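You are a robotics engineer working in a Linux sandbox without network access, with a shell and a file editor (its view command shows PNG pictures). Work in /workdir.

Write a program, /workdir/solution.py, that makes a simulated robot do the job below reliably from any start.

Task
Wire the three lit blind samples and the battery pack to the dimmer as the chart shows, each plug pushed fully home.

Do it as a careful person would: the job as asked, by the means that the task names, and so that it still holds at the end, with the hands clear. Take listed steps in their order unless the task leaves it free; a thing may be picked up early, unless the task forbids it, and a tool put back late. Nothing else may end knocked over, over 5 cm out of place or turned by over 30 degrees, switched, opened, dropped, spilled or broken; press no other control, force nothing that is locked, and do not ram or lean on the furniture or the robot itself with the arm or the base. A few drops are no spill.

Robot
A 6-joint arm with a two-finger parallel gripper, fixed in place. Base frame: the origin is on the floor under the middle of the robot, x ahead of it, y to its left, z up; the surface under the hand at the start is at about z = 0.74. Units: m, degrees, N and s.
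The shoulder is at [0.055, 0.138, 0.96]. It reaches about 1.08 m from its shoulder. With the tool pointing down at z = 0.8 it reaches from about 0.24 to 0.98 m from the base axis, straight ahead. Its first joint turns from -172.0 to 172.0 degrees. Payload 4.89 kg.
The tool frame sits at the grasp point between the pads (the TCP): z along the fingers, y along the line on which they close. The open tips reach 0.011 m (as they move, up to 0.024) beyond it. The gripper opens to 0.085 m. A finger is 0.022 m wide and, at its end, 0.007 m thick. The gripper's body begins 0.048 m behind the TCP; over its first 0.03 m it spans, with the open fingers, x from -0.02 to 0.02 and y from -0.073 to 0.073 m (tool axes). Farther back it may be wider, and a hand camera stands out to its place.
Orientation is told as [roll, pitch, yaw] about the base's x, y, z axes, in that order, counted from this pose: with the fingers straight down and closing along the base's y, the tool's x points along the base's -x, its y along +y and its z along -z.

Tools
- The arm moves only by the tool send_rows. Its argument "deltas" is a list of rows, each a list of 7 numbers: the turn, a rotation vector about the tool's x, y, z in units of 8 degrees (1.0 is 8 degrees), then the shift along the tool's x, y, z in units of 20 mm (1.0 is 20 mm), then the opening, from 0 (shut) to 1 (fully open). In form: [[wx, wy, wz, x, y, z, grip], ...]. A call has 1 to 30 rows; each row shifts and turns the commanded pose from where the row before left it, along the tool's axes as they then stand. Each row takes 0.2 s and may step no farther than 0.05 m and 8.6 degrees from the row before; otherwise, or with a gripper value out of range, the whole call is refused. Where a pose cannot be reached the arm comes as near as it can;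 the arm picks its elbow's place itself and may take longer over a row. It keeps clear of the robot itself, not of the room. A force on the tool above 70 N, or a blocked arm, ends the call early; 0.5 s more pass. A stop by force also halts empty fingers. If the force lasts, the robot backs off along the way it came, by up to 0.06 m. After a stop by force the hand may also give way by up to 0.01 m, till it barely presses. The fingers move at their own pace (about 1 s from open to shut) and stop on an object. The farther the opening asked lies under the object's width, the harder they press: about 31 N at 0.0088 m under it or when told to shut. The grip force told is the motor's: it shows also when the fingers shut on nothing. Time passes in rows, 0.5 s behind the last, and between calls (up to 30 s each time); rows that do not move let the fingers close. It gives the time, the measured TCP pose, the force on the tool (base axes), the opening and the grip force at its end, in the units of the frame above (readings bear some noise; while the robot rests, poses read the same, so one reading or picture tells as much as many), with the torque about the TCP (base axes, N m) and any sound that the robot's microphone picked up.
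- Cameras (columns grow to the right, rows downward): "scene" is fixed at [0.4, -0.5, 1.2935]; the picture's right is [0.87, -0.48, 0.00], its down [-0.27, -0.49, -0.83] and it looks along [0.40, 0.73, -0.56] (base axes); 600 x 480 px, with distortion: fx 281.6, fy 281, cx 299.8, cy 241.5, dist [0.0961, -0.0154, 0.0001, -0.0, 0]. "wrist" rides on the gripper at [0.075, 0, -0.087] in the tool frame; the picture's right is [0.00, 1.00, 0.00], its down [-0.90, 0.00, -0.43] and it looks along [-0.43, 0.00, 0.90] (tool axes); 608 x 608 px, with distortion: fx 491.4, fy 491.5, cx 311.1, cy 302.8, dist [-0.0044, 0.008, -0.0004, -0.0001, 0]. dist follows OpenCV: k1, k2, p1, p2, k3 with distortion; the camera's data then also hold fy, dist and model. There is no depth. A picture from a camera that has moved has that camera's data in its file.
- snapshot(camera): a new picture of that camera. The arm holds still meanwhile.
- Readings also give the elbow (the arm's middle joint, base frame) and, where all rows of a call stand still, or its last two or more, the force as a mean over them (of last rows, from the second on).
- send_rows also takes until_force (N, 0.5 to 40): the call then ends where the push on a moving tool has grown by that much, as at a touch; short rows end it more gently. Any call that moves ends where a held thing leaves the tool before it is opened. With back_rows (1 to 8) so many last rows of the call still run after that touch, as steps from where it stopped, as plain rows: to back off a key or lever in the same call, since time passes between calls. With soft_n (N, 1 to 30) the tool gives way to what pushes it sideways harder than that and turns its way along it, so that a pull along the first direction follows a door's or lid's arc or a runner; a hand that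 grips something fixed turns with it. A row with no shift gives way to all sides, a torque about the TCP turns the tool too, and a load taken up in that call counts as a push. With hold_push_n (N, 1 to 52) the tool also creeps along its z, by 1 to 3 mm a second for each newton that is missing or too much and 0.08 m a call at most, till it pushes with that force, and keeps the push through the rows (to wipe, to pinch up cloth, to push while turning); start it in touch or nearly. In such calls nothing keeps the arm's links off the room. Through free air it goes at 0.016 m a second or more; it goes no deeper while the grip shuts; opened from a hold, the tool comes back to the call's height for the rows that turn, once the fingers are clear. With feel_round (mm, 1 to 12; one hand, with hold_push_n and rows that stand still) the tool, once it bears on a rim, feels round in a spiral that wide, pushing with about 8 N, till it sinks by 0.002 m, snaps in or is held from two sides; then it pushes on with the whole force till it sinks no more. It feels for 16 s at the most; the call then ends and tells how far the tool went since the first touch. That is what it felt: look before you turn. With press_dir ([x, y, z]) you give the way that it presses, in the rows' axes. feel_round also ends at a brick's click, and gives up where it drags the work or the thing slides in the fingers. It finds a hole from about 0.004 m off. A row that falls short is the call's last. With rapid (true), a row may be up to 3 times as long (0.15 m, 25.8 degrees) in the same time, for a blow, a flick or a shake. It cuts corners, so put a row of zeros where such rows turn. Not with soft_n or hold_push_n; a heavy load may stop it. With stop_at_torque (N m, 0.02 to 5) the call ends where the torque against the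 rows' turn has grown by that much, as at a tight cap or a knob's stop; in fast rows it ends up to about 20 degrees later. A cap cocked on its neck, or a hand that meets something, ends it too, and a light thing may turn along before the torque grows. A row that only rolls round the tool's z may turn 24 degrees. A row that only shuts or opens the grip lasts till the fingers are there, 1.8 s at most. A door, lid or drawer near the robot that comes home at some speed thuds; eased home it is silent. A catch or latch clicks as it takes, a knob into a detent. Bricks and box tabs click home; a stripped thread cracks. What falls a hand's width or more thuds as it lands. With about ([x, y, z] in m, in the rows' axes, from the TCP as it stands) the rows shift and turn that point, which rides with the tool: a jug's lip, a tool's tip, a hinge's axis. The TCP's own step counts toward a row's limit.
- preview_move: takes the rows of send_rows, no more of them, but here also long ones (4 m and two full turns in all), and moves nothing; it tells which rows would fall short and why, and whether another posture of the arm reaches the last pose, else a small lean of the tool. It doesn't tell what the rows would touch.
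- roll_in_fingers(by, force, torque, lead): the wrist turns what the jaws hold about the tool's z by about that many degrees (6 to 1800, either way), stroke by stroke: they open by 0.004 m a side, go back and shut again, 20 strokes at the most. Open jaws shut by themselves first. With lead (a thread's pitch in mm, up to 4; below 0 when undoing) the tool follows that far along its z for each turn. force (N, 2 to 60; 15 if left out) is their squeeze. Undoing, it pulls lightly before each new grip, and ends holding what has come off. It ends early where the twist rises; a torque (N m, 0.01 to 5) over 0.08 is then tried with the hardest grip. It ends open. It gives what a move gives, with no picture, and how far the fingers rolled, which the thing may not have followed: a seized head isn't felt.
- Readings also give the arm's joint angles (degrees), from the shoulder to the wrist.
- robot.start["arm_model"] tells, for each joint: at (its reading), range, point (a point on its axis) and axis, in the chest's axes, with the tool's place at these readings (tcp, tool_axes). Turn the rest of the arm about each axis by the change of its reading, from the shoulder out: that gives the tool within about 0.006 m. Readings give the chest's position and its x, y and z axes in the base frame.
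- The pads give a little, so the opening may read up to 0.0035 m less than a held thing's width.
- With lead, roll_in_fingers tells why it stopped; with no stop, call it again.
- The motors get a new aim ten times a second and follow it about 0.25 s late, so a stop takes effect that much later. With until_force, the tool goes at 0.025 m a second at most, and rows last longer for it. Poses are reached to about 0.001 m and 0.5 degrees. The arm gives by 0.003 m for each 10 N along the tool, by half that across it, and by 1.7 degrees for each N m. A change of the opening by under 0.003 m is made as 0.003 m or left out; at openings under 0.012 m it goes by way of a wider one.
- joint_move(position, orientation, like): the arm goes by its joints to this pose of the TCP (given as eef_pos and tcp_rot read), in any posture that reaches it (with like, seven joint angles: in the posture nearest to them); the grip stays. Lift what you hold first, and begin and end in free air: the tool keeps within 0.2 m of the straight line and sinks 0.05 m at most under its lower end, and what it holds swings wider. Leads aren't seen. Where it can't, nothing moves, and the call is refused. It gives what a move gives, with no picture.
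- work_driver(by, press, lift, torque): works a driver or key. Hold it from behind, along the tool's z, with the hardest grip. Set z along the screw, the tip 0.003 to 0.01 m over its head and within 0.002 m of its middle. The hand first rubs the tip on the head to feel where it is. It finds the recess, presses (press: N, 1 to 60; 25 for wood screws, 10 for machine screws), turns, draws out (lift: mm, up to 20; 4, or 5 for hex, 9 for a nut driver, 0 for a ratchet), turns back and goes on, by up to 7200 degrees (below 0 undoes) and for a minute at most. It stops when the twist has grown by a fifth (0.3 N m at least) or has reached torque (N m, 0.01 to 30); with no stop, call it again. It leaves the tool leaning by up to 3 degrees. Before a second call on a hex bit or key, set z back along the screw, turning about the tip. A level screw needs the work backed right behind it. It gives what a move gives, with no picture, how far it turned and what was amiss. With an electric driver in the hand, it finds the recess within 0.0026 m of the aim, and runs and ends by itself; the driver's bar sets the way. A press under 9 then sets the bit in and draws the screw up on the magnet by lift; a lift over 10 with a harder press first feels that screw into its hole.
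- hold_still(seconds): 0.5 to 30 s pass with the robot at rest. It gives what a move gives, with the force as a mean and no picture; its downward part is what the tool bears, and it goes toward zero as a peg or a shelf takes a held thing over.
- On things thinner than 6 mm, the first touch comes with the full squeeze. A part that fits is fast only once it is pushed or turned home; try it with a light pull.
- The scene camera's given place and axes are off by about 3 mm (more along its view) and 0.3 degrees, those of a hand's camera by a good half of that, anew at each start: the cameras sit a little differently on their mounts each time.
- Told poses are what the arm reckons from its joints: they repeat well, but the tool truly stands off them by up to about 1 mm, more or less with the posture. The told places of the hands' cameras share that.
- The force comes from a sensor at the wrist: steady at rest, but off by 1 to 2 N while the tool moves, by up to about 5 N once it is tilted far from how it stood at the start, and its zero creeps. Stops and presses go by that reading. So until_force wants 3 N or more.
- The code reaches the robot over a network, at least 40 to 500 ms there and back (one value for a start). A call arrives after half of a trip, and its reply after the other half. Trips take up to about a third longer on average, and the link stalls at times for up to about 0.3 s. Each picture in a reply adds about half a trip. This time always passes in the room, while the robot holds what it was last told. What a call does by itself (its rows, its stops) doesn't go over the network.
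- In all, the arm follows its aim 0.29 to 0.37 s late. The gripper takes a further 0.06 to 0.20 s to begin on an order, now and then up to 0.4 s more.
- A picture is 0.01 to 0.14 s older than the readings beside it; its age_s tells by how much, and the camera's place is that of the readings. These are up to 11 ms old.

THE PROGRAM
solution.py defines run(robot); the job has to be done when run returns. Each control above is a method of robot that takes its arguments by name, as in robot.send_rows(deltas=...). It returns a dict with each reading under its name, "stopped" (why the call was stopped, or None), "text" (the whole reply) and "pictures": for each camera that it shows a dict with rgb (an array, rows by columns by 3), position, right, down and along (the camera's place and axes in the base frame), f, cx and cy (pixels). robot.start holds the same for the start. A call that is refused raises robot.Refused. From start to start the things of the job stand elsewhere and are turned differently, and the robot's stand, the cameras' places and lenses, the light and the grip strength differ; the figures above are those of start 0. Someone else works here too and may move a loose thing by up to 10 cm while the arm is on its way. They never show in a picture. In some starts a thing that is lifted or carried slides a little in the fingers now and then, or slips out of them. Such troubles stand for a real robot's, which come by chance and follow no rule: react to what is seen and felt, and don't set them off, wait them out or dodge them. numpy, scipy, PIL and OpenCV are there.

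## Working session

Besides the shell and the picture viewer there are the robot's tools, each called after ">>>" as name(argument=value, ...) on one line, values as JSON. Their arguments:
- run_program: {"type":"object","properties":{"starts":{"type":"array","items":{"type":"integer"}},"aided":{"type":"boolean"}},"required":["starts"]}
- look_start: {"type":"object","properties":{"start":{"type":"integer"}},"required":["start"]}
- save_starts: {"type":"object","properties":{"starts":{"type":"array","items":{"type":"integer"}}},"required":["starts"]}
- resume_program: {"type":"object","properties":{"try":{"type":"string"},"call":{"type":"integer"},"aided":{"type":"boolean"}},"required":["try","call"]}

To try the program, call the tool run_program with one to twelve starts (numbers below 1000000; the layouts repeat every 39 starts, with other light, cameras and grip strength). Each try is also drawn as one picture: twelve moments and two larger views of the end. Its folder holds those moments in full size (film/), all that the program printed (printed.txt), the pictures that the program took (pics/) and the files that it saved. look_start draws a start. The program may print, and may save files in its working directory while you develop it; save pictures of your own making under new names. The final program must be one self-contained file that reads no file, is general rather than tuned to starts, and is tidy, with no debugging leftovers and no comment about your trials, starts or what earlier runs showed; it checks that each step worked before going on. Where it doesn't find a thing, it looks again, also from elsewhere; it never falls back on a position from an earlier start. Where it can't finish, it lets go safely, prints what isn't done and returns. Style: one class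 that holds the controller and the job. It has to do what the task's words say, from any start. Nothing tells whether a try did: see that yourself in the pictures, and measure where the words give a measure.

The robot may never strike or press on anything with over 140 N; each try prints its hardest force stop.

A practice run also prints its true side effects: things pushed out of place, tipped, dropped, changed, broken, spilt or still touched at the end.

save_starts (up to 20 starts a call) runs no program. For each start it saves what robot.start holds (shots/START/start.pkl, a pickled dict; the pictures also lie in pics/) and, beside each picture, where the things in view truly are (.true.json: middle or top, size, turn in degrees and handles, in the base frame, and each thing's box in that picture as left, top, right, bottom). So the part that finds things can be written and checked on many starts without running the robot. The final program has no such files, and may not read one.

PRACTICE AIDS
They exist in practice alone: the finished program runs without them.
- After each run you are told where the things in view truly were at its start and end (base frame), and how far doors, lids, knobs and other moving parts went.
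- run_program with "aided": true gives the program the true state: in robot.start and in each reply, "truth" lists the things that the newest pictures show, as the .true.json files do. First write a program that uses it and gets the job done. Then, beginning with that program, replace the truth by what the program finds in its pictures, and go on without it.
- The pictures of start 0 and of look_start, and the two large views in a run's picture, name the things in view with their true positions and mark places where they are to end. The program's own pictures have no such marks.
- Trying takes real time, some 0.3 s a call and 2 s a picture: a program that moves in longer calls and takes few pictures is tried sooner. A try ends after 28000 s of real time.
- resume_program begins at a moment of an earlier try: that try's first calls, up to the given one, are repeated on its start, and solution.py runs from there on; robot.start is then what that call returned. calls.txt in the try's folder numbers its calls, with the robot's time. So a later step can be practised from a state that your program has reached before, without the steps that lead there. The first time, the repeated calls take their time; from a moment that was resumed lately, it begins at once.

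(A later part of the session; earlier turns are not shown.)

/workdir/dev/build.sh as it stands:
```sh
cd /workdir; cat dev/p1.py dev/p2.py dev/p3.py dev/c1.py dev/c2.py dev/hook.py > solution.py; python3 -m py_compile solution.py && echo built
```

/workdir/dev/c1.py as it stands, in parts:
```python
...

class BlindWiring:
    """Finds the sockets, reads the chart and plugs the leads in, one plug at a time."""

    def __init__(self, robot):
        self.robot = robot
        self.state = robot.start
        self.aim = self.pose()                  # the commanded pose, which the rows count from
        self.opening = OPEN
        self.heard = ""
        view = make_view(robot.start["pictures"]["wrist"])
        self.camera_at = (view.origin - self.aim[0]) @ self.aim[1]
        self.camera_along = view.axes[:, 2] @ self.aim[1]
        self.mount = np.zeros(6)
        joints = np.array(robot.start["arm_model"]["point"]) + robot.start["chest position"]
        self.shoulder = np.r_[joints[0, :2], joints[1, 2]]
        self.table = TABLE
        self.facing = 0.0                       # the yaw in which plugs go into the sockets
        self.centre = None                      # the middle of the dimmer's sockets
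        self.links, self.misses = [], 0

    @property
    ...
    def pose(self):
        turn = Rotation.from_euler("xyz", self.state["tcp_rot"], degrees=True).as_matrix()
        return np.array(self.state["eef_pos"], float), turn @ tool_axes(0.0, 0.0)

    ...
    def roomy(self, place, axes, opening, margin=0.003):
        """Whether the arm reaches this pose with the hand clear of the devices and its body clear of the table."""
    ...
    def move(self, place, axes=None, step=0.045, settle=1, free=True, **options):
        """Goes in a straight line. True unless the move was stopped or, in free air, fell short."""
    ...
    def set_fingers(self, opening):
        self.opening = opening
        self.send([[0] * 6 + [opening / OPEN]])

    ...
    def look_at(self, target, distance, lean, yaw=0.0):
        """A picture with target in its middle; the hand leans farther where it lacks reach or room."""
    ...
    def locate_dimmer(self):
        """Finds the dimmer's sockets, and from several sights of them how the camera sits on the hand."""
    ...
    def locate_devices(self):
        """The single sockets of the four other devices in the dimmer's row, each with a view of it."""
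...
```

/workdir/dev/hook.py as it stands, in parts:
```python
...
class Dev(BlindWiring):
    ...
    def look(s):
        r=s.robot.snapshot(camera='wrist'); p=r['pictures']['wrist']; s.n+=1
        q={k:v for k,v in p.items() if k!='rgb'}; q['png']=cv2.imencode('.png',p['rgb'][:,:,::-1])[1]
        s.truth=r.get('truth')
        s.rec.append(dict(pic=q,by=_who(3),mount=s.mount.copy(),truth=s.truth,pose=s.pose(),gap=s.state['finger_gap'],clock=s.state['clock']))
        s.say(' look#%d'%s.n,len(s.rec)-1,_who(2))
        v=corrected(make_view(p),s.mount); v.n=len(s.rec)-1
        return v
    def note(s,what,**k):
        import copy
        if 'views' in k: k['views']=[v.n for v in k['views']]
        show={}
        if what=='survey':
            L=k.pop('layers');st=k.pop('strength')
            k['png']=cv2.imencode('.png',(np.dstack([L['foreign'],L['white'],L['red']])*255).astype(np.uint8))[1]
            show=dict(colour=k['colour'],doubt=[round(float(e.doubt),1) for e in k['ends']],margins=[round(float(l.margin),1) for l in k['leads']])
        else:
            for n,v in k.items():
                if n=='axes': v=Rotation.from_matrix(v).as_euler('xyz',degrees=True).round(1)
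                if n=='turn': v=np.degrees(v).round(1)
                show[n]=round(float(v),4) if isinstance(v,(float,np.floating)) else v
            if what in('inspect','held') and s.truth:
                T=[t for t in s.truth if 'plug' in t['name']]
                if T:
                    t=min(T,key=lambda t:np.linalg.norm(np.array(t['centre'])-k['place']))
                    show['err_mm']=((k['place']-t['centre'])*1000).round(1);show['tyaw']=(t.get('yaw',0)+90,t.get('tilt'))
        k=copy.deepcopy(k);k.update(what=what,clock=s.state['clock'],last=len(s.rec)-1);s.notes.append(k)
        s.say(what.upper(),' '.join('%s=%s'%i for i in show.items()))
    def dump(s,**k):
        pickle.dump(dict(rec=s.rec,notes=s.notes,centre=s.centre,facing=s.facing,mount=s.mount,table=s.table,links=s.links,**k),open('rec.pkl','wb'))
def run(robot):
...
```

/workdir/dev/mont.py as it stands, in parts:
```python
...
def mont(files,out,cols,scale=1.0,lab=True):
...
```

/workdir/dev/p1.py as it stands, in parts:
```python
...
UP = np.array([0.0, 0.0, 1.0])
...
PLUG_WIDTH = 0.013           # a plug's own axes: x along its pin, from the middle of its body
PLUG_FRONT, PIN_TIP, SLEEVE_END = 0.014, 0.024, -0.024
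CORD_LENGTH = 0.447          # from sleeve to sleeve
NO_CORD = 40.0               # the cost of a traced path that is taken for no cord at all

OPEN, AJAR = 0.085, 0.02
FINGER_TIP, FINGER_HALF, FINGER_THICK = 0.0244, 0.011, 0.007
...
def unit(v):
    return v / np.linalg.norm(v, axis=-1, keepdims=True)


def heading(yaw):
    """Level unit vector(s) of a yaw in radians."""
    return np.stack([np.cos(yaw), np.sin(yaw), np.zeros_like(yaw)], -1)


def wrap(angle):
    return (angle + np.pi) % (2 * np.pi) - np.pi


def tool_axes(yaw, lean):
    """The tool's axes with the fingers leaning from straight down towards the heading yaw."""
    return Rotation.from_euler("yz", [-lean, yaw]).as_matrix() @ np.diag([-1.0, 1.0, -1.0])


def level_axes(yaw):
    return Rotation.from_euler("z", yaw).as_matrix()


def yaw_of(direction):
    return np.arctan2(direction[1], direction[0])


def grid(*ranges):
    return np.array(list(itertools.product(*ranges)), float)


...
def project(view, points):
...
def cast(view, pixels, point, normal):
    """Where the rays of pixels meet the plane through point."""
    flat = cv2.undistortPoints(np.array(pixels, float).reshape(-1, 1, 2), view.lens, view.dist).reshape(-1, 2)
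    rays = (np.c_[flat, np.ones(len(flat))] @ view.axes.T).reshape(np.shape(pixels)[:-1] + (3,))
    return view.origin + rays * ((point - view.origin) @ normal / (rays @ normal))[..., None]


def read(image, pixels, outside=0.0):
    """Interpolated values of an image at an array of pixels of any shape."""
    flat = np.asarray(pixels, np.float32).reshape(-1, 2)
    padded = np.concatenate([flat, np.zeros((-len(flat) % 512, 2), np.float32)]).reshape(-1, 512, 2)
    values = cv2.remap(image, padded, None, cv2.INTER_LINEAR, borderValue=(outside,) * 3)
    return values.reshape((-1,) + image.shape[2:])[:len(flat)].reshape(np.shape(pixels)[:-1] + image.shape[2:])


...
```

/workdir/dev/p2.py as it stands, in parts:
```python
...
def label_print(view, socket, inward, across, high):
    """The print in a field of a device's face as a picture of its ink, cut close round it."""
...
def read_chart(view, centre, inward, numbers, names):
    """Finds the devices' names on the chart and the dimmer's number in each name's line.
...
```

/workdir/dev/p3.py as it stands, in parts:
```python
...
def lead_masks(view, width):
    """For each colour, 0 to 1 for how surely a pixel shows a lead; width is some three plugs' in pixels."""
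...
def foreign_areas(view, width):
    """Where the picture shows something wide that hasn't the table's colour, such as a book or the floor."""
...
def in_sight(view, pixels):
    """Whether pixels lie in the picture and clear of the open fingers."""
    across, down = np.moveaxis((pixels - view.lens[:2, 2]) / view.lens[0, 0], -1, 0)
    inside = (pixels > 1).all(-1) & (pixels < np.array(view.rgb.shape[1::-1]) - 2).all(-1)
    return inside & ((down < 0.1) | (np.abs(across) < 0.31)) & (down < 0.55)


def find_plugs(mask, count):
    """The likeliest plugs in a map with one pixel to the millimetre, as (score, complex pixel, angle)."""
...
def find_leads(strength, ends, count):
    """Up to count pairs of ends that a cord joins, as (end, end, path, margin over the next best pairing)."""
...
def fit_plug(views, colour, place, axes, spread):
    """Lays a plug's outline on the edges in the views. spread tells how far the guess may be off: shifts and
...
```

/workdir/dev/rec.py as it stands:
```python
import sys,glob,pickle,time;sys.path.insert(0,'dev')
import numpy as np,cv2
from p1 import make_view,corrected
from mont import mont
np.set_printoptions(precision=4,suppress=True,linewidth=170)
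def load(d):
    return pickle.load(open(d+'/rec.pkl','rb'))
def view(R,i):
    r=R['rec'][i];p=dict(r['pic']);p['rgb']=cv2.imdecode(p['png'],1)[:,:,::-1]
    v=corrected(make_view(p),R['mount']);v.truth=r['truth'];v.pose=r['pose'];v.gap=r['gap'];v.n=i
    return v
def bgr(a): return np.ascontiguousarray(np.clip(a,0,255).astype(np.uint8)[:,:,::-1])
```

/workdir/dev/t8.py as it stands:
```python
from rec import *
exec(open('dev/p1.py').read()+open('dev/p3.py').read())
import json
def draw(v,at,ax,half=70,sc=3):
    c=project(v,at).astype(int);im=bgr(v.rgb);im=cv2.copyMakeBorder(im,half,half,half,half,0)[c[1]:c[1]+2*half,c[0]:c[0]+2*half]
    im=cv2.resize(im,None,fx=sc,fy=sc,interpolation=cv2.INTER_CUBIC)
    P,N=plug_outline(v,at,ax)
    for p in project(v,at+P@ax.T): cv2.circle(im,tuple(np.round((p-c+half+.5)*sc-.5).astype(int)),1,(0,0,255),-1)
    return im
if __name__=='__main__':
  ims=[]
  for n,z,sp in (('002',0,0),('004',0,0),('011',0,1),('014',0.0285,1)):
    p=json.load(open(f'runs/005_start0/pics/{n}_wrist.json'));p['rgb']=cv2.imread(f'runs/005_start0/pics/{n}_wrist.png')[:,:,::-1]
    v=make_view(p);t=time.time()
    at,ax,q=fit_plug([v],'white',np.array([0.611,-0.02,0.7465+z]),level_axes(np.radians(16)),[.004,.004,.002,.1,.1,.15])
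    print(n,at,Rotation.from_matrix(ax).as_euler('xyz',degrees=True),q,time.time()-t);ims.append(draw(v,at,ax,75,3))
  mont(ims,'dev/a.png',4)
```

View /workdir/runs/008_start0/film.png

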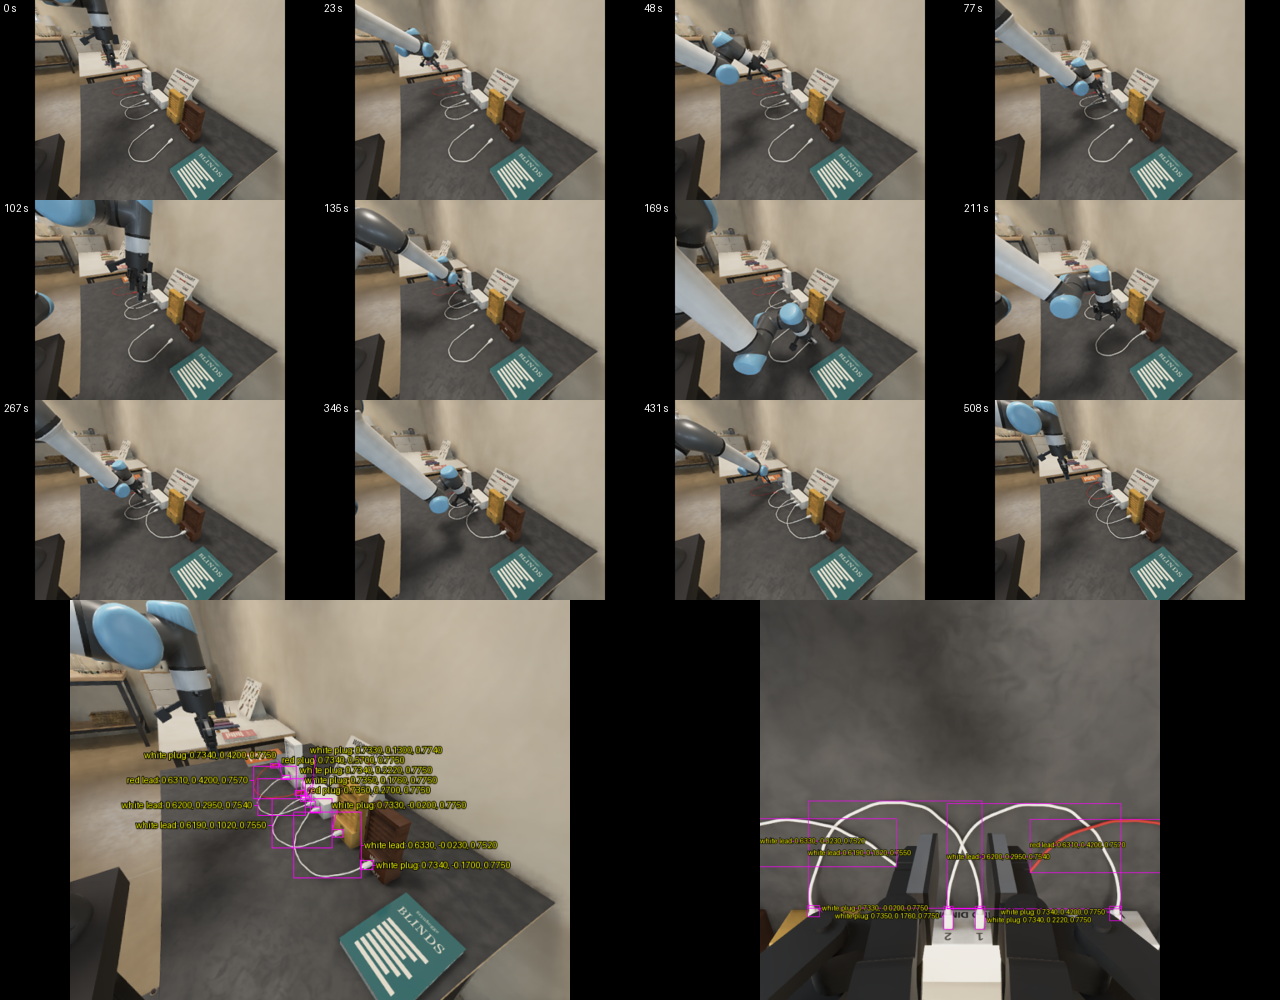

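```bash
cd /workdir; grep -v "send#\|look#\|PUSH" runs/008_start0/log.txt | sed 's/views=.*\]//; s/guess=\[[^]]*\]//' | cut -c1-190
```

```text
55.4 SURVEY colour=white doubt=[0.0, 0.0, 0.0, 0.0, 0.0, 0.0, 10.3] margins=[34.8, 3.7, 3.7]
55.4 STEP plug=[0.6843 0.2191 0.7465] socket=[0.7485 0.1756 0.7753]
63.6 INSPECT place=[0.6825 0.2193 0.7472] axes=[-0.5 -0.2 -7.8] share=1.0   tyaw=(-8.0, 90)
63.6 GRIP crowding=0.0
68.8 TOUCH touched=True short=-0.002
72.1 HELD place=[0.6829 0.2196 0.7468] axes=[-0.4 -0.  -6.9] share=0.7321   tyaw=(-8.0, 90)
82.5 HELD place=[0.6647 0.1752 0.7748] axes=[-0.2  0.2  0.5] share=0.6429   tyaw=(0.0, 90)
82.5 SLIP shift=[-0.     -0.0001  0.    ] turn=[ 0.   0.1 -0.2]
106.7 SURVEY colour=white doubt=[0.0, 0.0, 0.0, 0.0, 0.0, 0.0] margins=[35.8, 35.3, 35.7]
106.7 STEP plug=[0.7108 0.3715 0.7465] socket=[0.7487 0.4196 0.7753]
113.8 INSPECT place=[0.7073 0.3718 0.7473] axes=[-0.4 -0.2 -4.6] share=1.0   tyaw=(-5.0, 90)
113.8 GRIP crowding=0.0
118.9 TOUCH touched=False short=-0.0021
122.2 HELD place=[0.7077 0.3717 0.7471] axes=[-0.2  0.4 -4.1] share=0.6786   tyaw=(-5.0, 90)
132.5 HELD place=[0.6654 0.419  0.776 ] axes=[ 0.  -9.5  3.1] share=0.6379   tyaw=(0.0, 90)
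132.5 SLIP shift=[0.0002 0.0006 0.0011] turn=[  0.3 -10.3   2.5]
156.1 SURVEY colour=white doubt=[0.0, 0.0, 0.0, 0.0, 10.0, 10.1] margins=[33.7, 34.2]
156.1 STEP plug=[ 0.6539 -0.1642  0.7465] socket=[ 0.749  -0.1705  0.775 ]
163.0 INSPECT place=[ 0.6523 -0.1642  0.747 ] axes=[ 0.  -0.1 16.4] share=1.0   tyaw=(16.0, 90)
163.0 GRIP crowding=0.0
168.1 TOUCH touched=True short=-0.0018
171.4 HELD place=[ 0.653  -0.1641  0.7467] axes=[-0.7 -0.4 17.3] share=0.7321   tyaw=(16.0, 90)
181.3 HELD place=[ 0.6651 -0.1709  0.7754] axes=[-0.3  0.4  1.1] share=0.5536   tyaw=(0.0, 90)
181.3 SLIP shift=[-0.0001  0.0001  0.0004] turn=[0.4 0.7 0.2]
203.3 SURVEY colour=white doubt=[0.0, 0.0, 0.0, 0.0, 9.9, 10.3] margins=[13.5, 35.8]
203.3 STEP plug=[ 0.6111 -0.0196  0.7465] socket=[0.7486 0.1297 0.7754]
211.3 INSPECT place=[ 0.6104 -0.0201  0.7469] axes=[-0.1 -0.2 16. ] share=1.0   tyaw=(16.0, 90)
211.3 GRIP crowding=0.0
216.8 TOUCH touched=True short=-0.0019
220.2 HELD place=[ 0.6117 -0.0202  0.7461] axes=[-0.5 -1.1 16.6] share=0.8036   tyaw=(16.0, 90)
235.8 HELD place=[0.6653 0.129  0.7745] axes=[ 0.3  0.3 -0.1] share=0.5714   tyaw=(0.0, 90)
235.8 SLIP shift=[-0.0003 -0.0005  0.    ] turn=[ 0.8  1.1 -0.9]
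257.2 SURVEY colour=white doubt=[0.0, 0.0, 8.3, 9.7, 10.2, 10.3] margins=[30.7]
257.2 STEP plug=[0.6823 0.2659 0.7465] socket=[0.7485 0.2215 0.7752]
264.6 INSPECT place=[0.6799 0.2656 0.7469] axes=[-0.2 -0.2  8.9] share=1.0   tyaw=(9.0, 90)
264.6 GRIP crowding=0.0
269.8 TOUCH touched=True short=-0.0016
273.1 HELD place=[0.6803 0.2652 0.7467] axes=[-0.4 -0.   9.8] share=0.7143   tyaw=(9.0, 90)
283.1 HELD place=[0.665  0.2216 0.7751] axes=[-0.1 -0.1  0.4] share=0.6607   tyaw=(0.0, 90)
283.1 SLIP shift=[0.0001 0.0004 0.0002] turn=[ 0.3 -0.2 -0.2]
307.1 SURVEY colour=white doubt=[0.0, 1.3, 8.9, 9.8, 10.0, 10.0] margins=[13.0]
307.1 STEP plug=[0.7075 0.1072 0.7465] socket=[ 0.7487 -0.0203  0.7752]
314.5 INSPECT place=[0.7044 0.1087 0.7468] axes=[ 0.2 -0.3 10.2] share=1.0   tyaw=(10.0, 90)
314.5 GRIP crowding=0.0054
319.3 TOUCH touched=True short=0.0067
331.0 SURVEY colour=white doubt=[0.0, 0.0, 9.5, 9.9, 10.5] margins=[13.8]
331.0 STEP plug=[0.705  0.1087 0.7465] socket=[ 0.7487 -0.0203  0.7752]
338.6 INSPECT place=[0.7041 0.1091 0.7473] axes=[ 0.3 -0.2 12.3] share=1.0   tyaw=(12.0, 90)
338.6 GRIP crowding=0.045
343.6 TOUCH touched=True short=0.0032
355.2 SURVEY colour=white doubt=[0.0, 0.0, 9.8, 10.1, 10.2, 10.3] margins=[13.3]
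355.2 STEP plug=[0.7063 0.109  0.7465] socket=[ 0.7487 -0.0203  0.7752]
363.3 INSPECT place=[0.7049 0.1093 0.7465] axes=[ 0.4 -0.2 13. ] share=1.0   tyaw=(13.0, 90)
363.3 GRIP crowding=0.0503
368.3 TOUCH touched=True short=-0.0017
371.6 HELD place=[0.7054 0.1088 0.7466] axes=[-0.5 -0.3 13.9] share=0.6429   tyaw=(13.0, 90)
385.0 HELD place=[ 0.6655 -0.0215  0.7754] axes=[-0.7  0.4  1.1] share=0.6786   tyaw=(0.0, 90)
385.0 SLIP shift=[ 0.0004 -0.0004  0.0002] turn=[-0.2  0.5  0.2]
407.6 SURVEY colour=red doubt=[0.0, 0.0] margins=[35.5]
407.6 STEP plug=[0.695  0.5827 0.7465] socket=[0.7487 0.5695 0.775 ]
413.5 INSPECT place=[0.6937 0.5826 0.7467] axes=[ -0.2   0.1 -12.3] share=1.0   tyaw=(-12.0, 90)
413.5 GRIP crowding=0.0
418.7 TOUCH touched=True short=-0.0018
422.0 HELD place=[0.6949 0.5817 0.7462] axes=[  0.1  -1.9 -12.2] share=0.9286   tyaw=(-12.0, 90)
431.3 HELD place=[0.6662 0.5689 0.7743] axes=[ 0.1 -1.5  0. ] share=0.8571   tyaw=(0.0, 90)
431.3 SLIP shift=[ 0.0001 -0.0003 -0.0005] turn=[ 0.1  0.6 -0. ]
457.2 SURVEY colour=red doubt=[0.0, 0.0, 8.5] margins=[12.9]
457.2 STEP plug=[0.6625 0.4363 0.7465] socket=[0.7484 0.2694 0.7752]
467.1 INSPECT place=[0.6615 0.4358 0.7471] axes=[ 0.1  0.  -9.5] share=1.0   tyaw=(-10.0, 90)
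467.1 GRIP crowding=0.0
472.3 TOUCH touched=True short=-0.0019
475.6 HELD place=[0.6625 0.4351 0.7464] axes=[ 0.3 -0.9 -9.8] share=0.7679   tyaw=(-10.0, 90)
491.0 HELD place=[0.6656 0.2687 0.7745] axes=[ 0.1 -1.8 -0.1] share=0.8571   tyaw=(0.0, 90)
491.0 SLIP shift=[-0.0004 -0.0006 -0.0001] turn=[-0.2 -0.9  0.1]
```

```bash
cd /workdir; awk '/push_home/{h=($0~/snap/)?"SNAP":""} /PUSH/{print $1,$3,$4,$5,$6,$7,$8,h}' runs/008_start0/log.txt | sed -n '1,44p'; awk '$1>54 && $1<107' runs/008_start0/log.txt | grep "send#" | cut -c1-150 | awk '!/push_home/ || NR>21'; head -5 runs/008_start0/calls.txt | cut -c1-200
```

```text
85.1 short=0.009 force=[ 0. -0.5 -0.3]  
86.2 short=0.0079 force=[-3.2 -0.4 0.2]   
87.3 short=0.0077 force=[-9.8 -0.1 1.4]   
88.4 short=0.0056 force=[-8.7 -1.6 1.8]   
89.5 short=0.0048 force=[-13.2 -1.2 3.3]   
90.6 short=0.004 force=[-15.6 -0.3 2.5]   
91.7 short=0.0015 force=[-14.2 -1. 2.6]   
92.8 short=-0.0004 force=[-15.3 -0.9 2.8]   SNAP
135.1 short=0.0096 force=[-0.8 -0.5 -0.3]   
136.2 short=0.0086 force=[-3.8 0. 0.1]   
137.3 short=0.0078 force=[-9.1 -1.5 1.9]   
138.4 short=0.0076 force=[-13.2 -1.5 2.2]   
139.5 short=0.0053 force=[-13.8 -0.3 2.6]   
140.6 short=0.0046 force=[-17.6 -0.4 2.1]   
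141.7 short=0.0041 force=[-20.5 -1.8 3. ]  
142.8 short=0.0007 force=[-16.2 -0.6 0.2]   SNAP
183.9 short=0.0094 force=[-1.4 0.2 0.5]   
185.0 short=0.0084 force=[-4.3 0.6 0.9]   
186.1 short=0.0066 force=[-5.9 0.3 1.3]   
187.2 short=0.0055 force=[-7.9 1.8 1.7]   
188.3 short=0.0039 force=[-10.6 2.1 1. ]  
189.4 short=0.0014 force=[-10.2 1.6 0.7]   SNAP
238.3 short=0.0095 force=[-0.1 -0.2 -0.2]   
239.4 short=0.0081 force=[-2. 0.1 0. ]  
240.5 short=0.0068 force=[-4.4 0.3 1.1]   
241.6 short=0.0055 force=[-8.1 0.6 0.4]   
242.8 short=0.0037 force=[-8.8 -0.3 0. ]  
243.9 short=0.0021 force=[-9.3 -0.3 0.9]   SNAP
285.6 short=0.0092 force=[-0.8 -0.1 -0.1]   
286.7 short=0.0081 force=[-4. 0. 0.5]   
287.8 short=0.0076 force=[-6.8 0.4 1. ]  
288.9 short=0.0067 force=[-8.6 1.2 2.5]   
290.0 short=0.0053 force=[-13.4 -0.1 2.2]   
291.1 short=0.0042 force=[-18.2 -0.9 2.9]   
292.3 short=0.0037 force=[-20.7 0. 2.8]   
293.4 short=-0.0003 force=[-14.2 0.3 1. ]  SNAP
387.6 short=0.0094 force=[-0.5 -0.5 0.2]   
388.7 short=0.0081 force=[-3.7 -0.2 -0.3]   
389.8 short=0.0069 force=[-6.2 1.4 0.4]   
390.9 short=0.0062 force=[-8.8 0.8 1.6]   
392.0 short=0.0054 force=[-12.5 0. 2.2]   
393.1 short=0.0045 force=[-17.1 -1.5 2.7]   
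394.2 short=0.0016 force=[-14.8 0.3 0.4]   SNAP
433.9 short=0.0092 force=[-0.2 0.8 0.5]   
55.4  send#50 look_at 8  [0.5114, -0.0799, 1.059] [-0.1, 10.0, -0.1] F [0.4, 0.3, -0.6] gap 0.0851 0.0  
61.0  send#52 look_at 11  [0.6512, 0.2399, 0.8449] [0.1, -7.9, -37.4] F [-0.8, -0.8, -0.5] gap 0.0851 0.1  
63.6  send#54 look_at 9  [0.6477, 0.2105, 0.8447] [0.0, -7.9, 22.7] F [-0.2, 0.2, -0.9] gap 0.0851 0.0  
65.7  send#56 grip 6  [0.651, 0.224, 0.8132] [0.4, -25.2, -8.0] F [-0.5, -0.2, 0.3] gap 0.0204 0.0  
66.8  send#57 grip 2  [0.6654, 0.2218, 0.7817] [0.0, -25.3, -7.8] F [-0.7, -0.9, 1.0] gap 0.0204 0.2  
68.8  send#58 grip 6 {'until_force': 4} [0.6729, 0.2211, 0.7664] [0.0, -25.3, -7.8] F [-0.7, -0.8, 1.0] gap 0.0204 0.4 stopped in row 6: the force on 
69.9  send#59 grip 2  [0.6726, 0.2211, 0.7673] [0.0, -25.3, -7.8] F [-0.8, -0.4, 0.5] gap 0.0204 0.2  
71.2  send#60 set_fingers 1  [0.6726, 0.2211, 0.7673] [0.0, -25.3, -7.8] F [-0.9, -0.6, 0.5] gap 0.0129 31.2  
72.1  send#61 grip 1  [0.6726, 0.2211, 0.7673] [0.0, -25.3, -7.8] F [-0.8, -0.6, 0.3] gap 0.0129 30.9  
74.2  send#63 carry 3 {'until_force': 7} [0.6475, 0.2247, 0.7754] [0.0, -25.3, -7.8] F [-0.3, -0.7, -0.2] gap 0.0129 30.6  
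77.3  send#64 carry 4 {'until_force': 7} [0.6475, 0.2244, 0.83] [0.0, -25.3, -7.8] F [-1.0, -0.6, -0.4] gap 0.0129 30.8  
80.2  send#65 carry 4 {'until_force': 7} [0.6541, 0.1754, 0.8307] [0.2, -25.1, -0.2] F [-0.8, -0.2, 0.2] gap 0.0129 30.5  
82.5  send#66 carry 3 {'until_force': 7} [0.6544, 0.1753, 0.7954] [0.2, -25.1, -0.2] F [-1.0, -0.3, 0.1] gap 0.0129 31.0  
92.8  send#76 push_home 2  [0.7249, 0.1761, 0.7964] [-0.2, -24.2, 0.4] F [-16.7, -1.3, 2.7] gap 0.0129 30.6  ['heard: snap']
93.9  send#77 push_home 2  [0.7248, 0.1759, 0.7963] [-0.1, -24.5, 0.5] F [-6.2, 0.5, -1.0] gap 0.0129 30.4  
95.7  send#78 set_fingers 1  [0.7248, 0.1759, 0.7963] [-0.1, -24.5, 0.5] F [-1.1, -0.8, 0.0] gap 0.02 0.1  
97.0  send#79 let_go 3  [0.6911, 0.1748, 0.8509] [-0.4, -24.9, 0.6] F [-0.8, -0.5, -0.1] gap 0.02 0.1  
98.9  send#80 set_fingers 1  [0.6912, 0.1748, 0.8509] [-0.4, -24.9, 0.6] F [-0.5, -0.5, -0.2] gap 0.0851 0.0  
101.6  send#81 look_at 10  [0.5117, -0.1042, 1.0602] [0.2, 9.8, 0.3] F [-0.2, 0.8, -0.5] gap 0.0851 0.2  
104.2  send#83 look_at 8  [0.5114, 0.176, 1.06] [0.1, 9.9, 0.3] F [-0.3, -0.2, -0.2] gap 0.0851 0.1  
106.7  send#85 look_at 8  [0.5107, 0.4563, 1.0588] [-0.1, 10.3, -0.2] F [0.1, 0.5, -0.6] gap 0.0851 0.1  
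1 1.1 s send_rows
2 2.4 s send_rows
3 2.5 s snapshot
4 4.8 s send_rows
5 4.8 s snapshot
```

```bash
cd /workdir; cat > dev/t9.py <<'E'
from t8 import *
R=load(sys.argv[1]);ims=[]
for n in R['notes']:
    if n['what']=='held':
        v=view(R,n['views'][0]);ims.append(draw(v,n['place'],n['axes'],80,2))
mont(ims[1::2]+ims[0::2][:2],'dev/a.png',5)
E
python3 dev/t9.py runs/008_start0
```

```text
(no output)
```

View /workdir/dev/a.png

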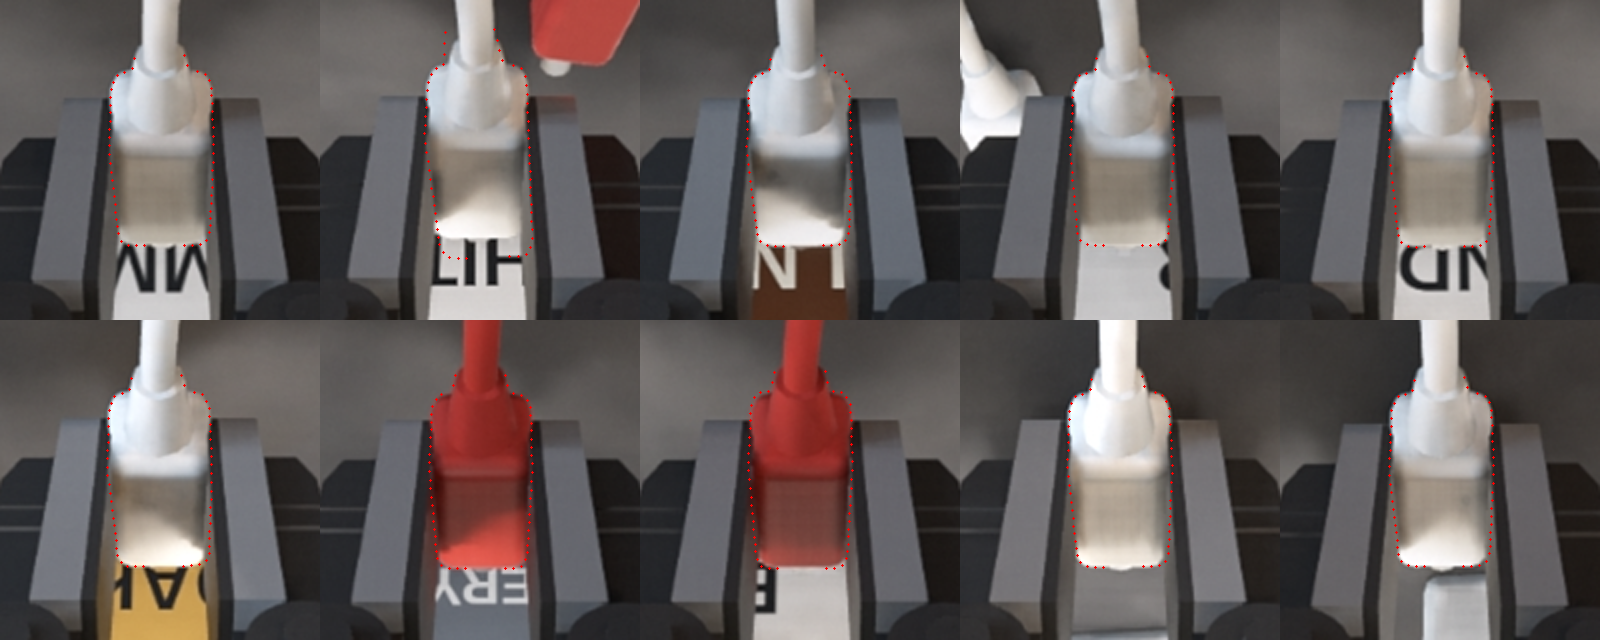

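```bash
cd /workdir; cat > dev/c2.py <<'E'

    def read_links(self):
        """The connections that the chart asks for, each with its lead's colour and its sockets, left first."""
        holes, view = self.locate_dimmer()
        numbers = [label_print(view, hole, self.inward, (-0.015, 0.015), (0.008, 0.028)) for hole in holes]
        devices = self.locate_devices()
        names = [label_print(view, place, self.inward, (-0.044, 0.044), (-0.031, -0.014)) for place, view in devices]
        for aside, distance, lean in ((0, 0.4, 45), (0.06, 0.33, 45), (-0.06, 0.33, 45), (0, 0.3, 35), (0.1, 0.4, 35),
                                      (-0.1, 0.4, 35), (0, 0.36, 55)):
            view = self.look_at(self.centre + 0.1 * self.inward + 0.11 * UP + aside * self.right, distance, lean)
            lines = read_chart(view, self.centre, self.inward, numbers, names)
            if lines:
                break
        else:
            raise RuntimeError("the chart couldn't be read")
        pairs = [("white", device, hole) for device, hole in lines.items()]
        pairs.append(("red", (set(range(4)) - set(lines)).pop(), (set(range(4)) - set(lines.values())).pop()))
        return [Link(colour, sorted((devices[device][0], holes[hole]), key=self.aside)) for colour, device, hole in pairs]

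    # ---- the leads on the table; its map has one pixel to the millimetre, written as complex numbers

    def spot(self, aside, depth, height=0.0):
        flat = self.centre + np.multiply.outer(aside, self.right) - np.multiply.outer(depth, self.inward)
        return flat * [1, 1, 0] + (self.table + height) * UP

    def on_table(self, point, height):
        return self.spot(point.real / 1000 - 0.6, point.imag / 1000, height)

    def on_map(self, place):
        return 1000 * (self.aside(place) + 0.6 + 1j * self.depth(place))

    def map_table(self, targets):
        """Pictures the table round targets and joins the pictures to a map, the first one above the others."""
        self.opening = OPEN
        rows, cols = np.mgrid[:460, :1200]
        points = self.on_table(cols + 1j * rows, MAP_HEIGHT)
        nearest, source, views = np.full(rows.shape, np.inf), np.zeros(rows.shape, int), []
        layers = {name: np.zeros(rows.shape, np.float32) for name in ("white", "red", "foreign")}
        for target in sorted(targets, key=self.aside, reverse=bool(self.aside(self.aim[0]) > 0)):
            view = self.look_at(target, 0.435, -10)
            pixels, masks = project(view, points), lead_masks(view, 40)
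            away = np.abs(self.aside(points) - self.aside(target)) * (0.4 if target is targets[0] else 1)
            taken = in_sight(view, pixels) & (away < nearest)
            nearest[taken], source[taken] = away[taken], len(views)
            for name, image in {**masks, "foreign": foreign_areas(view, 40)}.items():
                layers[name][taken] = read(image, pixels[taken])
            view.leads = np.maximum(*masks.values())
            views.append(view)
        usable = (1 - cv2.dilate(layers["foreign"], np.ones((7, 7), np.uint8))) * (rows > 7) * np.isfinite(nearest)
        self.map = Record(views=views, source=source, usable=usable, white=layers["white"] * usable, red=layers["red"] * usable)

    def view_of(self, point):
        return self.map.views[self.map.source[int(point.imag), int(point.real)]]

    def seated_end(self, socket):
        """Where on the map the cord leaves the plug in a socket."""
        sleeve = socket.place + (SLEEVE_END - PLUG_FRONT) * self.inward
        view = self.view_of(self.on_map(sleeve))
        point = self.on_map(cast(view, project(view, sleeve), (self.table + MAP_HEIGHT) * UP, UP))
        return Record(point=point, angle=np.pi / 2, loose=2.0, doubt=0.0, socket=socket, place=socket.place)

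    def loose_ends(self, colour):
        """What on the map may be a loose plug of this colour."""
        seated = [self.seated_end(socket).point for link in self.links for socket in link.filled]
        ends = []
        for score, point, angle in find_plugs(getattr(self.map, colour), 10):
            sleeve, view = point + 1000 * SLEEVE_END * np.exp(1j * angle), self.view_of(point)
            if all(abs(sleeve - other) > 12 for other in seated):
                place = cast(view, project(view, self.on_table(point, MAP_HEIGHT)), (self.table + PLUG_WIDTH / 2) * UP, UP)
                ends.append(Record(point=sleeve, angle=angle + np.pi, loose=1.0, doubt=30 * max(1.3 - score, 0), socket=None,
                                   place=place, axes=level_axes(self.facing - np.pi / 2 - angle), colour=colour))
        return ends

    def trace_leads(self, colour, links):
        """The cords' ends on the map, paired: the loose plugs, and the seated ones of these links. Each end
        gets its mate, the cord's path to it and how sure that is."""
        ends = [self.seated_end(socket) for link in links for socket in link.filled] + self.loose_ends(colour)
        mask = np.maximum(getattr(self.map, colour), 0.6 * np.maximum(self.map.white, self.map.red))
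        strength = np.clip(cv2.GaussianBlur(mask, (0, 0), 1.0) / 0.85, 0, 1)
        count = sum(link.colour == colour and (link in links or bool(link.empty)) for link in self.links)
        paired = []
        for one, other, path, margin in find_leads(strength, ends, count):
            for end, mate, way in ((one, other, path), (other, one, path[::-1])):
                end.mate, end.cord, end.margin = mate, self.on_table(way, 0.002), margin
                paired.append(end)
        self.note("survey", colour=colour, ends=ends, paired=paired)
        return paired

    def survey(self, link):
        """Maps the whole table, from other places after each failure, and traces the leads of a link's colour."""
        spacing, depth, middle = ((0.28, 0.18, 0.0), (0.22, 0.22, 0.11), (0.25, 0.1, -0.12))[link.failures % 3]
        first = self.aside(link.filled[0].place) if link.filled else middle
        asides = [first + k * spacing for k in sorted(range(-4, 5), key=abs)]
        self.map_table([self.spot(np.clip(aside, -0.4, 0.4), depth) for aside in asides
                        if aside == first or (abs(aside) < 0.33 + spacing / 2 and abs(aside - first) < 0.6)])
        return self.trace_leads(link.colour, [other for other in self.links if other.colour == link.colour and other.empty])

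    def joined(self, link):
        """Whether one lead runs from one of a link's sockets to the other."""
        middle = np.mean([self.aside(socket.place) for socket in link.sockets])
        for aside, depth in ((0.0, 0.05), (0.05, 0.03), (-0.05, 0.04)):
            self.map_table([self.spot(middle + aside, depth)])
            if any(end.socket and end.mate.socket for end in self.trace_leads(link.colour, [link])):
                return True
        return False

    def first_step(self, ends, colour):
        """The (plug, link, socket) with which to begin a new lead: the one that leaves its cord in an easy bend
        and covers no other plug. None if no whole loose lead was seen."""
        links = [link for link in self.links if link.colour == colour and not link.filled]
        plugs = [end for end in ends if not end.socket]
        leads = [(end, end.mate) for end in plugs if not end.mate.socket and self.aside(end.place) < self.aside(end.mate.place)]

        def travel(matches):
            return sum(np.sum((plug.place - socket.place) ** 2) for lead, link in matches for plug, socket in zip(lead, link.sockets))

        def cost(plug, link, socket):
            width = (self.aside(socket.place) - self.aside(plug.mate.place)) * (1 if socket is link.sockets[1] else -1)
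            covered = sum(abs(self.aside(other.place) - self.aside(filled.place)) < 0.035 and self.depth(other.place) < 0.13
                          for other in plugs for filled in link.sockets
                          if other is not plug and (other is not plug.mate or filled is socket))
            return abs(width - 0.19) + 0.1 * covered + 0.03 * link.failures

        matches = min((list(zip(leads, order)) for order in itertools.permutations(links)), key=travel)
        steps = [(plug, link, socket) for lead, link in matches for plug, socket in zip(lead, link.sockets)]
        return min(steps, key=lambda step: cost(*step), default=None)

    # ---- taking hold

    def inspect(self, plug):
        """Measures a loose plug from two close sights. False if it isn't where it was seen."""
        yaw = np.clip(np.degrees(wrap(yaw_of(plug.axes[:, 0]) - self.facing)), -40, 40)
        views = [self.look_at(plug.place - 0.01 * plug.axes[:, 0], 0.21, 8, yaw + turn) for turn in (-30, 30)]
        place, axes, share = fit_plug(views, plug.colour, plug.place, plug.axes, [0.004, 0.004, 0.003, 0.15, 0.12, 0.15])
        self.note("inspect", place=place, axes=axes, share=share, guess=plug.place, views=views)
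        for view in views:
            view.leads = np.maximum(*lead_masks(view, 90).values())
        self.map.views += views
        if share < 0.55 or np.linalg.norm(place - plug.place) > 0.015:
            return False
        plug.place, plug.axes = place, axes
        return True

    def crowding(self, place, axes, inner):
        """The share of the fingers' way down to this pose that plugs or cords take up, farther out than inner."""
        along, share, up = grid(np.linspace(-0.012, 0.012, 9), np.linspace(0, 1, 6), np.arange(-0.002, 0.048, 0.003)).T
        outer = AJAR / 2 + np.interp(up, (0.008, 0.014, 0.037, 0.05), (0.008, 0.014, 0.017, 0.03))
        across = inner + 0.002 * (up > 0.004) + share * (outer - inner - 0.002 * (up > 0.004))
        points = place + np.r_[np.c_[along, across, FINGER_TIP - up], np.c_[along, -across, FINGER_TIP - up]] @ axes.T
        points = points[points[:, 2] > self.table + 0.0015]
        seen = []
        for view in self.map.views:
            pixels = project(view, points)
            over_table = self.depth(cast(view, pixels, self.table * UP, UP)) > 0.003
            seen.append(np.where(over_table & in_sight(view, pixels), read(view.leads, pixels), np.nan))
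        taken = np.nan_to_num(np.fmin.reduce(seen)) > 0.6
        for socket in (socket for link in self.links for socket in link.filled):
            off_axis = np.linalg.norm(np.cross(points - socket.place, self.inward), axis=1)
            taken |= off_axis < np.interp(self.depth(points), (0.03, 0.04, 0.06, 0.061), (0.01, 0.006, 0.005, 0.0))
        return taken.mean()

    def body_grip(self, plug, socket):
        """The tool's pose for holding a plug's body so that it can be put in the socket, or None."""
        yaw, pitch = yaw_of(plug.axes[:, 0]), np.arcsin(plug.axes[2, 0])
        if abs(wrap(yaw - yaw_of(plug.place))) > np.radians(115) or abs(pitch) > np.radians(15):
            return None
        for lean in np.radians((25, 28, 31, 34, 37, 40)):
            axes, at_socket = tool_axes(yaw, lean + pitch), tool_axes(self.facing, lean)
            lowest = self.table + 0.001 + FINGER_HALF * np.sin(lean + pitch)
            place = np.r_[plug.place[:2], max(plug.place[2] - 0.001, lowest)] - FINGER_TIP * axes[:, 2]
            seat = socket.place - PLUG_FRONT * self.inward - FINGER_TIP * at_socket[:, 2]
            if self.roomy(place, axes, AJAR) and self.roomy(seat, at_socket, AJAR, 0.0):
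                return place, axes
        return None

    def grip(self, place, axes, widths):
        """Lowers the fingers to this pose, or to the table, and shuts them. True if they hold something as thick
        as widths allow; otherwise they let go again."""
        self.opening = AJAR
        down = axes[:, 2]
        near_table = (place + FINGER_TIP * down)[2] - FINGER_HALF * abs(axes[2, 0]) < self.table + 0.002
        self.move(place - 0.06 * down, axes)
        touched = not (self.move(place - 0.005 * down, step=0.005, settle=0, free=False, until_force=5) and
                       self.move(place + 0.003 * near_table * down, step=0.002, free=False, until_force=4))
        short = (place - self.pose()[0]) @ down
        self.note("touch", touched=touched, short=short)
        if short < 0.0012:
            self.move(place - (short + 0.001) * touched * down, axes, free=False)
            self.set_fingers(0.0)
            if widths[0] < self.state["finger_gap"] < widths[1]:
                return True
        self.let_go()
        return False

    def let_go(self):
        self.set_fingers(AJAR)
        place, axes = self.aim
        self.move(place - 0.06 * axes[:, 2] - 0.01 * self.inward)

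    def holding(self):
        return self.state["finger_gap"] > 0.0015

    def carry(self, place, axes=None):
        """Moves what is held, gently enough to feel a cord that catches. True if it got there."""
        for _ in range(3):
            if self.move(place, axes, step=0.02, until_force=7):
                return self.holding()
            if not self.holding() or np.linalg.norm(self.force()) > 5:
                break
        return False

    def lift(self, back, height):
        """Draws what is held out from under other cords and away from the devices, and raises it."""
        place, axes = self.aim
        drawn = place + 0.025 * back + 0.008 * UP
        clear = drawn - max(0.07 - self.depth(drawn + FINGER_TIP * axes[:, 2]), 0) * self.inward
        return self.carry(drawn) and self.carry(np.r_[clear[:2], self.table + FINGER_TIP + height])

    def free_spot(self, plug, behind):
        """A clear place for a plug, as the point where its cord is then held, behind metres from its middle."""
        clutter = ((np.maximum(self.map.white, self.map.red) > 0.4) | (self.map.usable < 0.5)).astype(np.uint8)
        own = self.on_map(np.r_[[plug.place + PIN_TIP * plug.axes[:, 0]], plug.cord[:30]])
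        cv2.polylines(clutter, [np.c_[own.real, own.imag].astype(np.int32)], False, 0, 22)
        room = ndimage.distance_transform_edt(clutter == 0).astype(np.float32) / 1000
        spots = self.spot(*grid(np.arange(-0.4, 0.401, 0.005), np.arange(0.09, 0.26, 0.005)).T)
        points = self.on_map(spots)[:, None] + 1j * np.array([-15, 0, 15, 30])
        cost = 0.1 * np.linalg.norm(spots - plug.place, axis=1) - np.minimum(read(room, np.stack([points.real, points.imag], -1)).min(1), 0.04)
        spots = spots - behind * self.inward
        apart = np.linalg.norm(spots - plug.cord[-1], axis=1)
        cost += np.maximum(apart - 0.7 * (CORD_LENGTH - behind), 0) * (1 if plug.mate.socket else 0.1) + 0.3 * np.maximum(0.12 - apart, 0)
        return spots[cost.argmin()]

    def lay_down(self, spot, axes):
        """Puts what is held on the table, with the fingers' tips at spot."""
        place = spot - FINGER_TIP * axes[:, 2]
        if self.carry(place + 0.06 * UP, axes):
            self.move(place + FINGER_HALF * abs(axes[2, 0]) * UP + 0.002 * UP, step=0.005, free=False, until_force=4)
        self.let_go()

    def draw_clear(self, plug):
        """Takes a plug that can't be gripped by its cord instead, and lays it in a clear place."""
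        grips = []
        for k in range(5, min(45, len(plug.cord) - 3), 2):
            forward = yaw_of(plug.cord[k - 3] - plug.cord[k + 3])
            flip = np.pi * (abs(wrap(forward - yaw_of(plug.cord[k]))) > np.radians(110))
            for lean in np.radians((0, 5, 10)):
                axes = tool_axes(forward + flip, lean)
                place = plug.cord[k] * [1, 1, 0] + (self.table + 0.001 + FINGER_HALF * np.sin(lean)) * UP - FINGER_TIP * axes[:, 2]
                if self.roomy(place, axes, AJAR) and self.roomy(place - 0.06 * axes[:, 2], axes, AJAR):
                    grips.append((self.crowding(place, axes, 0.006) + 0.0004 * k + 0.05 * lean, k, forward, flip, lean, place))
                    break
        if grips:
            cost, k, forward, flip, lean, place = min(grips, key=lambda grip: grip[0])
            spot = self.free_spot(plug, 0.004 * k - SLEEVE_END)
            self.note("draw", cost=cost, k=k, spot=spot, flip=flip, lean=lean)
            turn = np.clip(wrap(self.facing - forward), *np.radians((-100, 100) if flip else (-180, 180)))
            if self.grip(place, tool_axes(forward + flip, lean), (0.0015, 0.0065)):
                if self.lift(-heading(forward), 0.06):
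                    self.lay_down(spot, tool_axes(forward + flip + turn, lean))
                else:
                    self.lay_down(self.spot(self.aside(self.aim[0]), self.depth(self.aim[0])), self.aim[1])

    # ---- plugging in

    def held_pose(self, colour, held):
        """Where a picture shows the plug between the fingers, in the tool's axes; None if it shows none."""
        place, axes = self.pose()
        view = self.look()
        at, turned, share = fit_plug([view], colour, place + axes @ held[0], axes @ held[1], [0.003, 0.001, 0.003, 0.02, 0.15, 0.02])
        self.note("held", place=at, axes=turned, share=share, guess=place + axes @ held[0], guess_axes=axes @ held[1], views=[view])
        return ((at - place) @ axes, axes.T @ turned) if share > 0.4 else None

    def seat_pose(self, socket, held):
        """The tool's pose with the held plug home in the socket."""
        axes = level_axes(self.facing) @ held[1].T
        return socket.place - PLUG_FRONT * self.inward - axes @ held[0], axes

    def push_home(self, seat, axes):
        """Pushes the pin in to its stop, giving way sideways. True if it snapped in and is as deep as it should be."""
        self.move(seat - 0.015 * self.inward, axes)
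        rest, self.heard, line, push = self.force(), "", seat, 0.0
        for goal, limit in ((-0.004, 10), (0.003, 18), (0.008, 27), (0.009, 30)):
            self.move(line + goal * self.inward, axes, step=0.001, free=False, until_force=max(limit - push, 3))
            force = self.force() - rest
            push, short = -force @ self.inward, (seat - self.pose()[0]) @ self.inward
            line = line + 0.00012 * (force + push * self.inward)
            self.note("push", short=short, force=force, heard=self.heard)
            if "snap" in self.heard and (push > 22 or short < -0.002):
                break
        self.move(line - (short - 0.0003) * self.inward, axes, free=False)
        return "snap" in self.heard

    def plug_in(self, plug, socket):
        """Takes a loose plug to a socket and pushes it home, or puts it where the next try will be easier."""
        if not self.inspect(plug):
            if np.linalg.norm(plug.place - self.unclear) < 0.01:
                self.draw_clear(plug)
            self.unclear = plug.place
            return False
        grip = self.body_grip(plug, socket)
        self.note("grip", crowding=grip and self.crowding(*grip, 0.009))
        if grip is None or self.crowding(*grip, 0.009) > 0.01 or not self.grip(*grip, (0.0115, 0.0145)):
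            self.draw_clear(plug)
            return False
        place, axes = self.pose()
        along = unit(plug.axes[:, 0] @ axes * [1, 0, 1])
        held = (plug.place - place) @ axes * [1, 0, 1], np.c_[along, [0, 1, 0], np.cross(along, [0, 1, 0])]
        first = self.held_pose(plug.colour, held)
        seat, seat_axes = self.seat_pose(socket, held)
        if self.lift(-plug.axes[:, 0], 0.06) and self.carry(seat - 0.11 * self.inward + 0.025 * UP, seat_axes) and self.carry(seat - 0.11 * self.inward):
            now = self.held_pose(plug.colour, held)
            if first and now:
                self.note("slip", shift=(now[0] - first[0]) @ held[1], turn=Rotation.from_matrix(first[1].T @ now[1]).as_rotvec())
            self.carry(seat - 0.02 * self.inward)
            self.held_pose(plug.colour, held)
            if self.push_home(seat, seat_axes):
                self.set_fingers(AJAR)
                self.look()
                self.let_go()
                self.look()
                return True
            self.move(seat - 0.07 * self.inward)
        if self.holding():
            self.lay_down(self.free_spot(plug, 0.0), seat_axes)
        else:
            self.let_go()
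        return False

    def run(self):
        self.links = self.read_links()
        while any(link.empty and link.failures < 6 for link in self.links):
            link = min((link for link in self.links if link.empty and link.failures < 6),
                       key=lambda link: (not link.filled, link.colour == "red"))
            ends = self.survey(link)
            if link.filled:
                step = next(((end.mate, link, link.empty[0]) for end in ends
                             if end.socket is link.filled[0] and not end.mate.socket and end.margin > 4), None)
            else:
                step = self.first_step(ends, link.colour)
            if step:
                plug, link, socket = step
                self.note("step", plug=plug.place, socket=socket.place)
                socket.filled = self.plug_in(plug, socket)
            if not (step and socket.filled):
                link.failures += 1
            elif not link.empty:
                self.note("joined", ok=self.joined(link))
        self.move(self.spot(0.0, 0.3, 0.3), tool_axes(self.facing, 0.0))

E
python3 - <<'E'
s=open('dev/c1.py').read()
s=s.replace('''        self.links, self.misses = [], 0
''','''        self.links = []
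        self.map = None                         # the latest map of the table
        self.unclear = np.zeros(3)              # where a plug was last looked for in vain
''')
s=s.replace('''class BlindWiring:''','''class Link:
    """One line of the chart: the colour of its lead and the two sockets that it joins."""

    def __init__(self, colour, places):
        self.colour, self.failures = colour, 0
        self.sockets = [Record(place=place, filled=False) for place in places]

    @property
    def filled(self):
        return [socket for socket in self.sockets if socket.filled]

    @property
    def empty(self):
        return [socket for socket in self.sockets if not socket.filled]


class BlindWiring:''')
open('dev/c1.py','w').write(s)
s=open('dev/p1.py').read()
s=s.replace('''NO_CORD = 40.0 ''','''MAP_HEIGHT = 0.004           # of the plane on which the table is mapped
NO_CORD = 40.0 ''')
open('dev/p1.py','w').write(s)
s=open('dev/hook.py').read()
a=s.index("            L=k.pop('layers')");b=s.index("        else:\n            for n,v")
s=s[:a]+'''            M=s.map
            k['png']=cv2.imencode('.png',(np.dstack([1-M.usable,M.white,M.red])*255).astype(np.uint8))[1];k['views']=[v.n for v in M.views]
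            show=dict(colour=k['colour'],doubt=[round(float(e.doubt),1) for e in k['ends']],margins=[round(float(l.margin),1) for l in k['paired'][::2]])
'''+s[b:]
s=s.replace("                if n=='axes':","                if n in('guess_axes','guess'): continue\n                if n=='axes':")
s=s.replace("links=s.links,","links=[vars(l) for l in s.links],")
open('dev/hook.py','w').write(s)
E
sh dev/build.sh
```

```text
built
```

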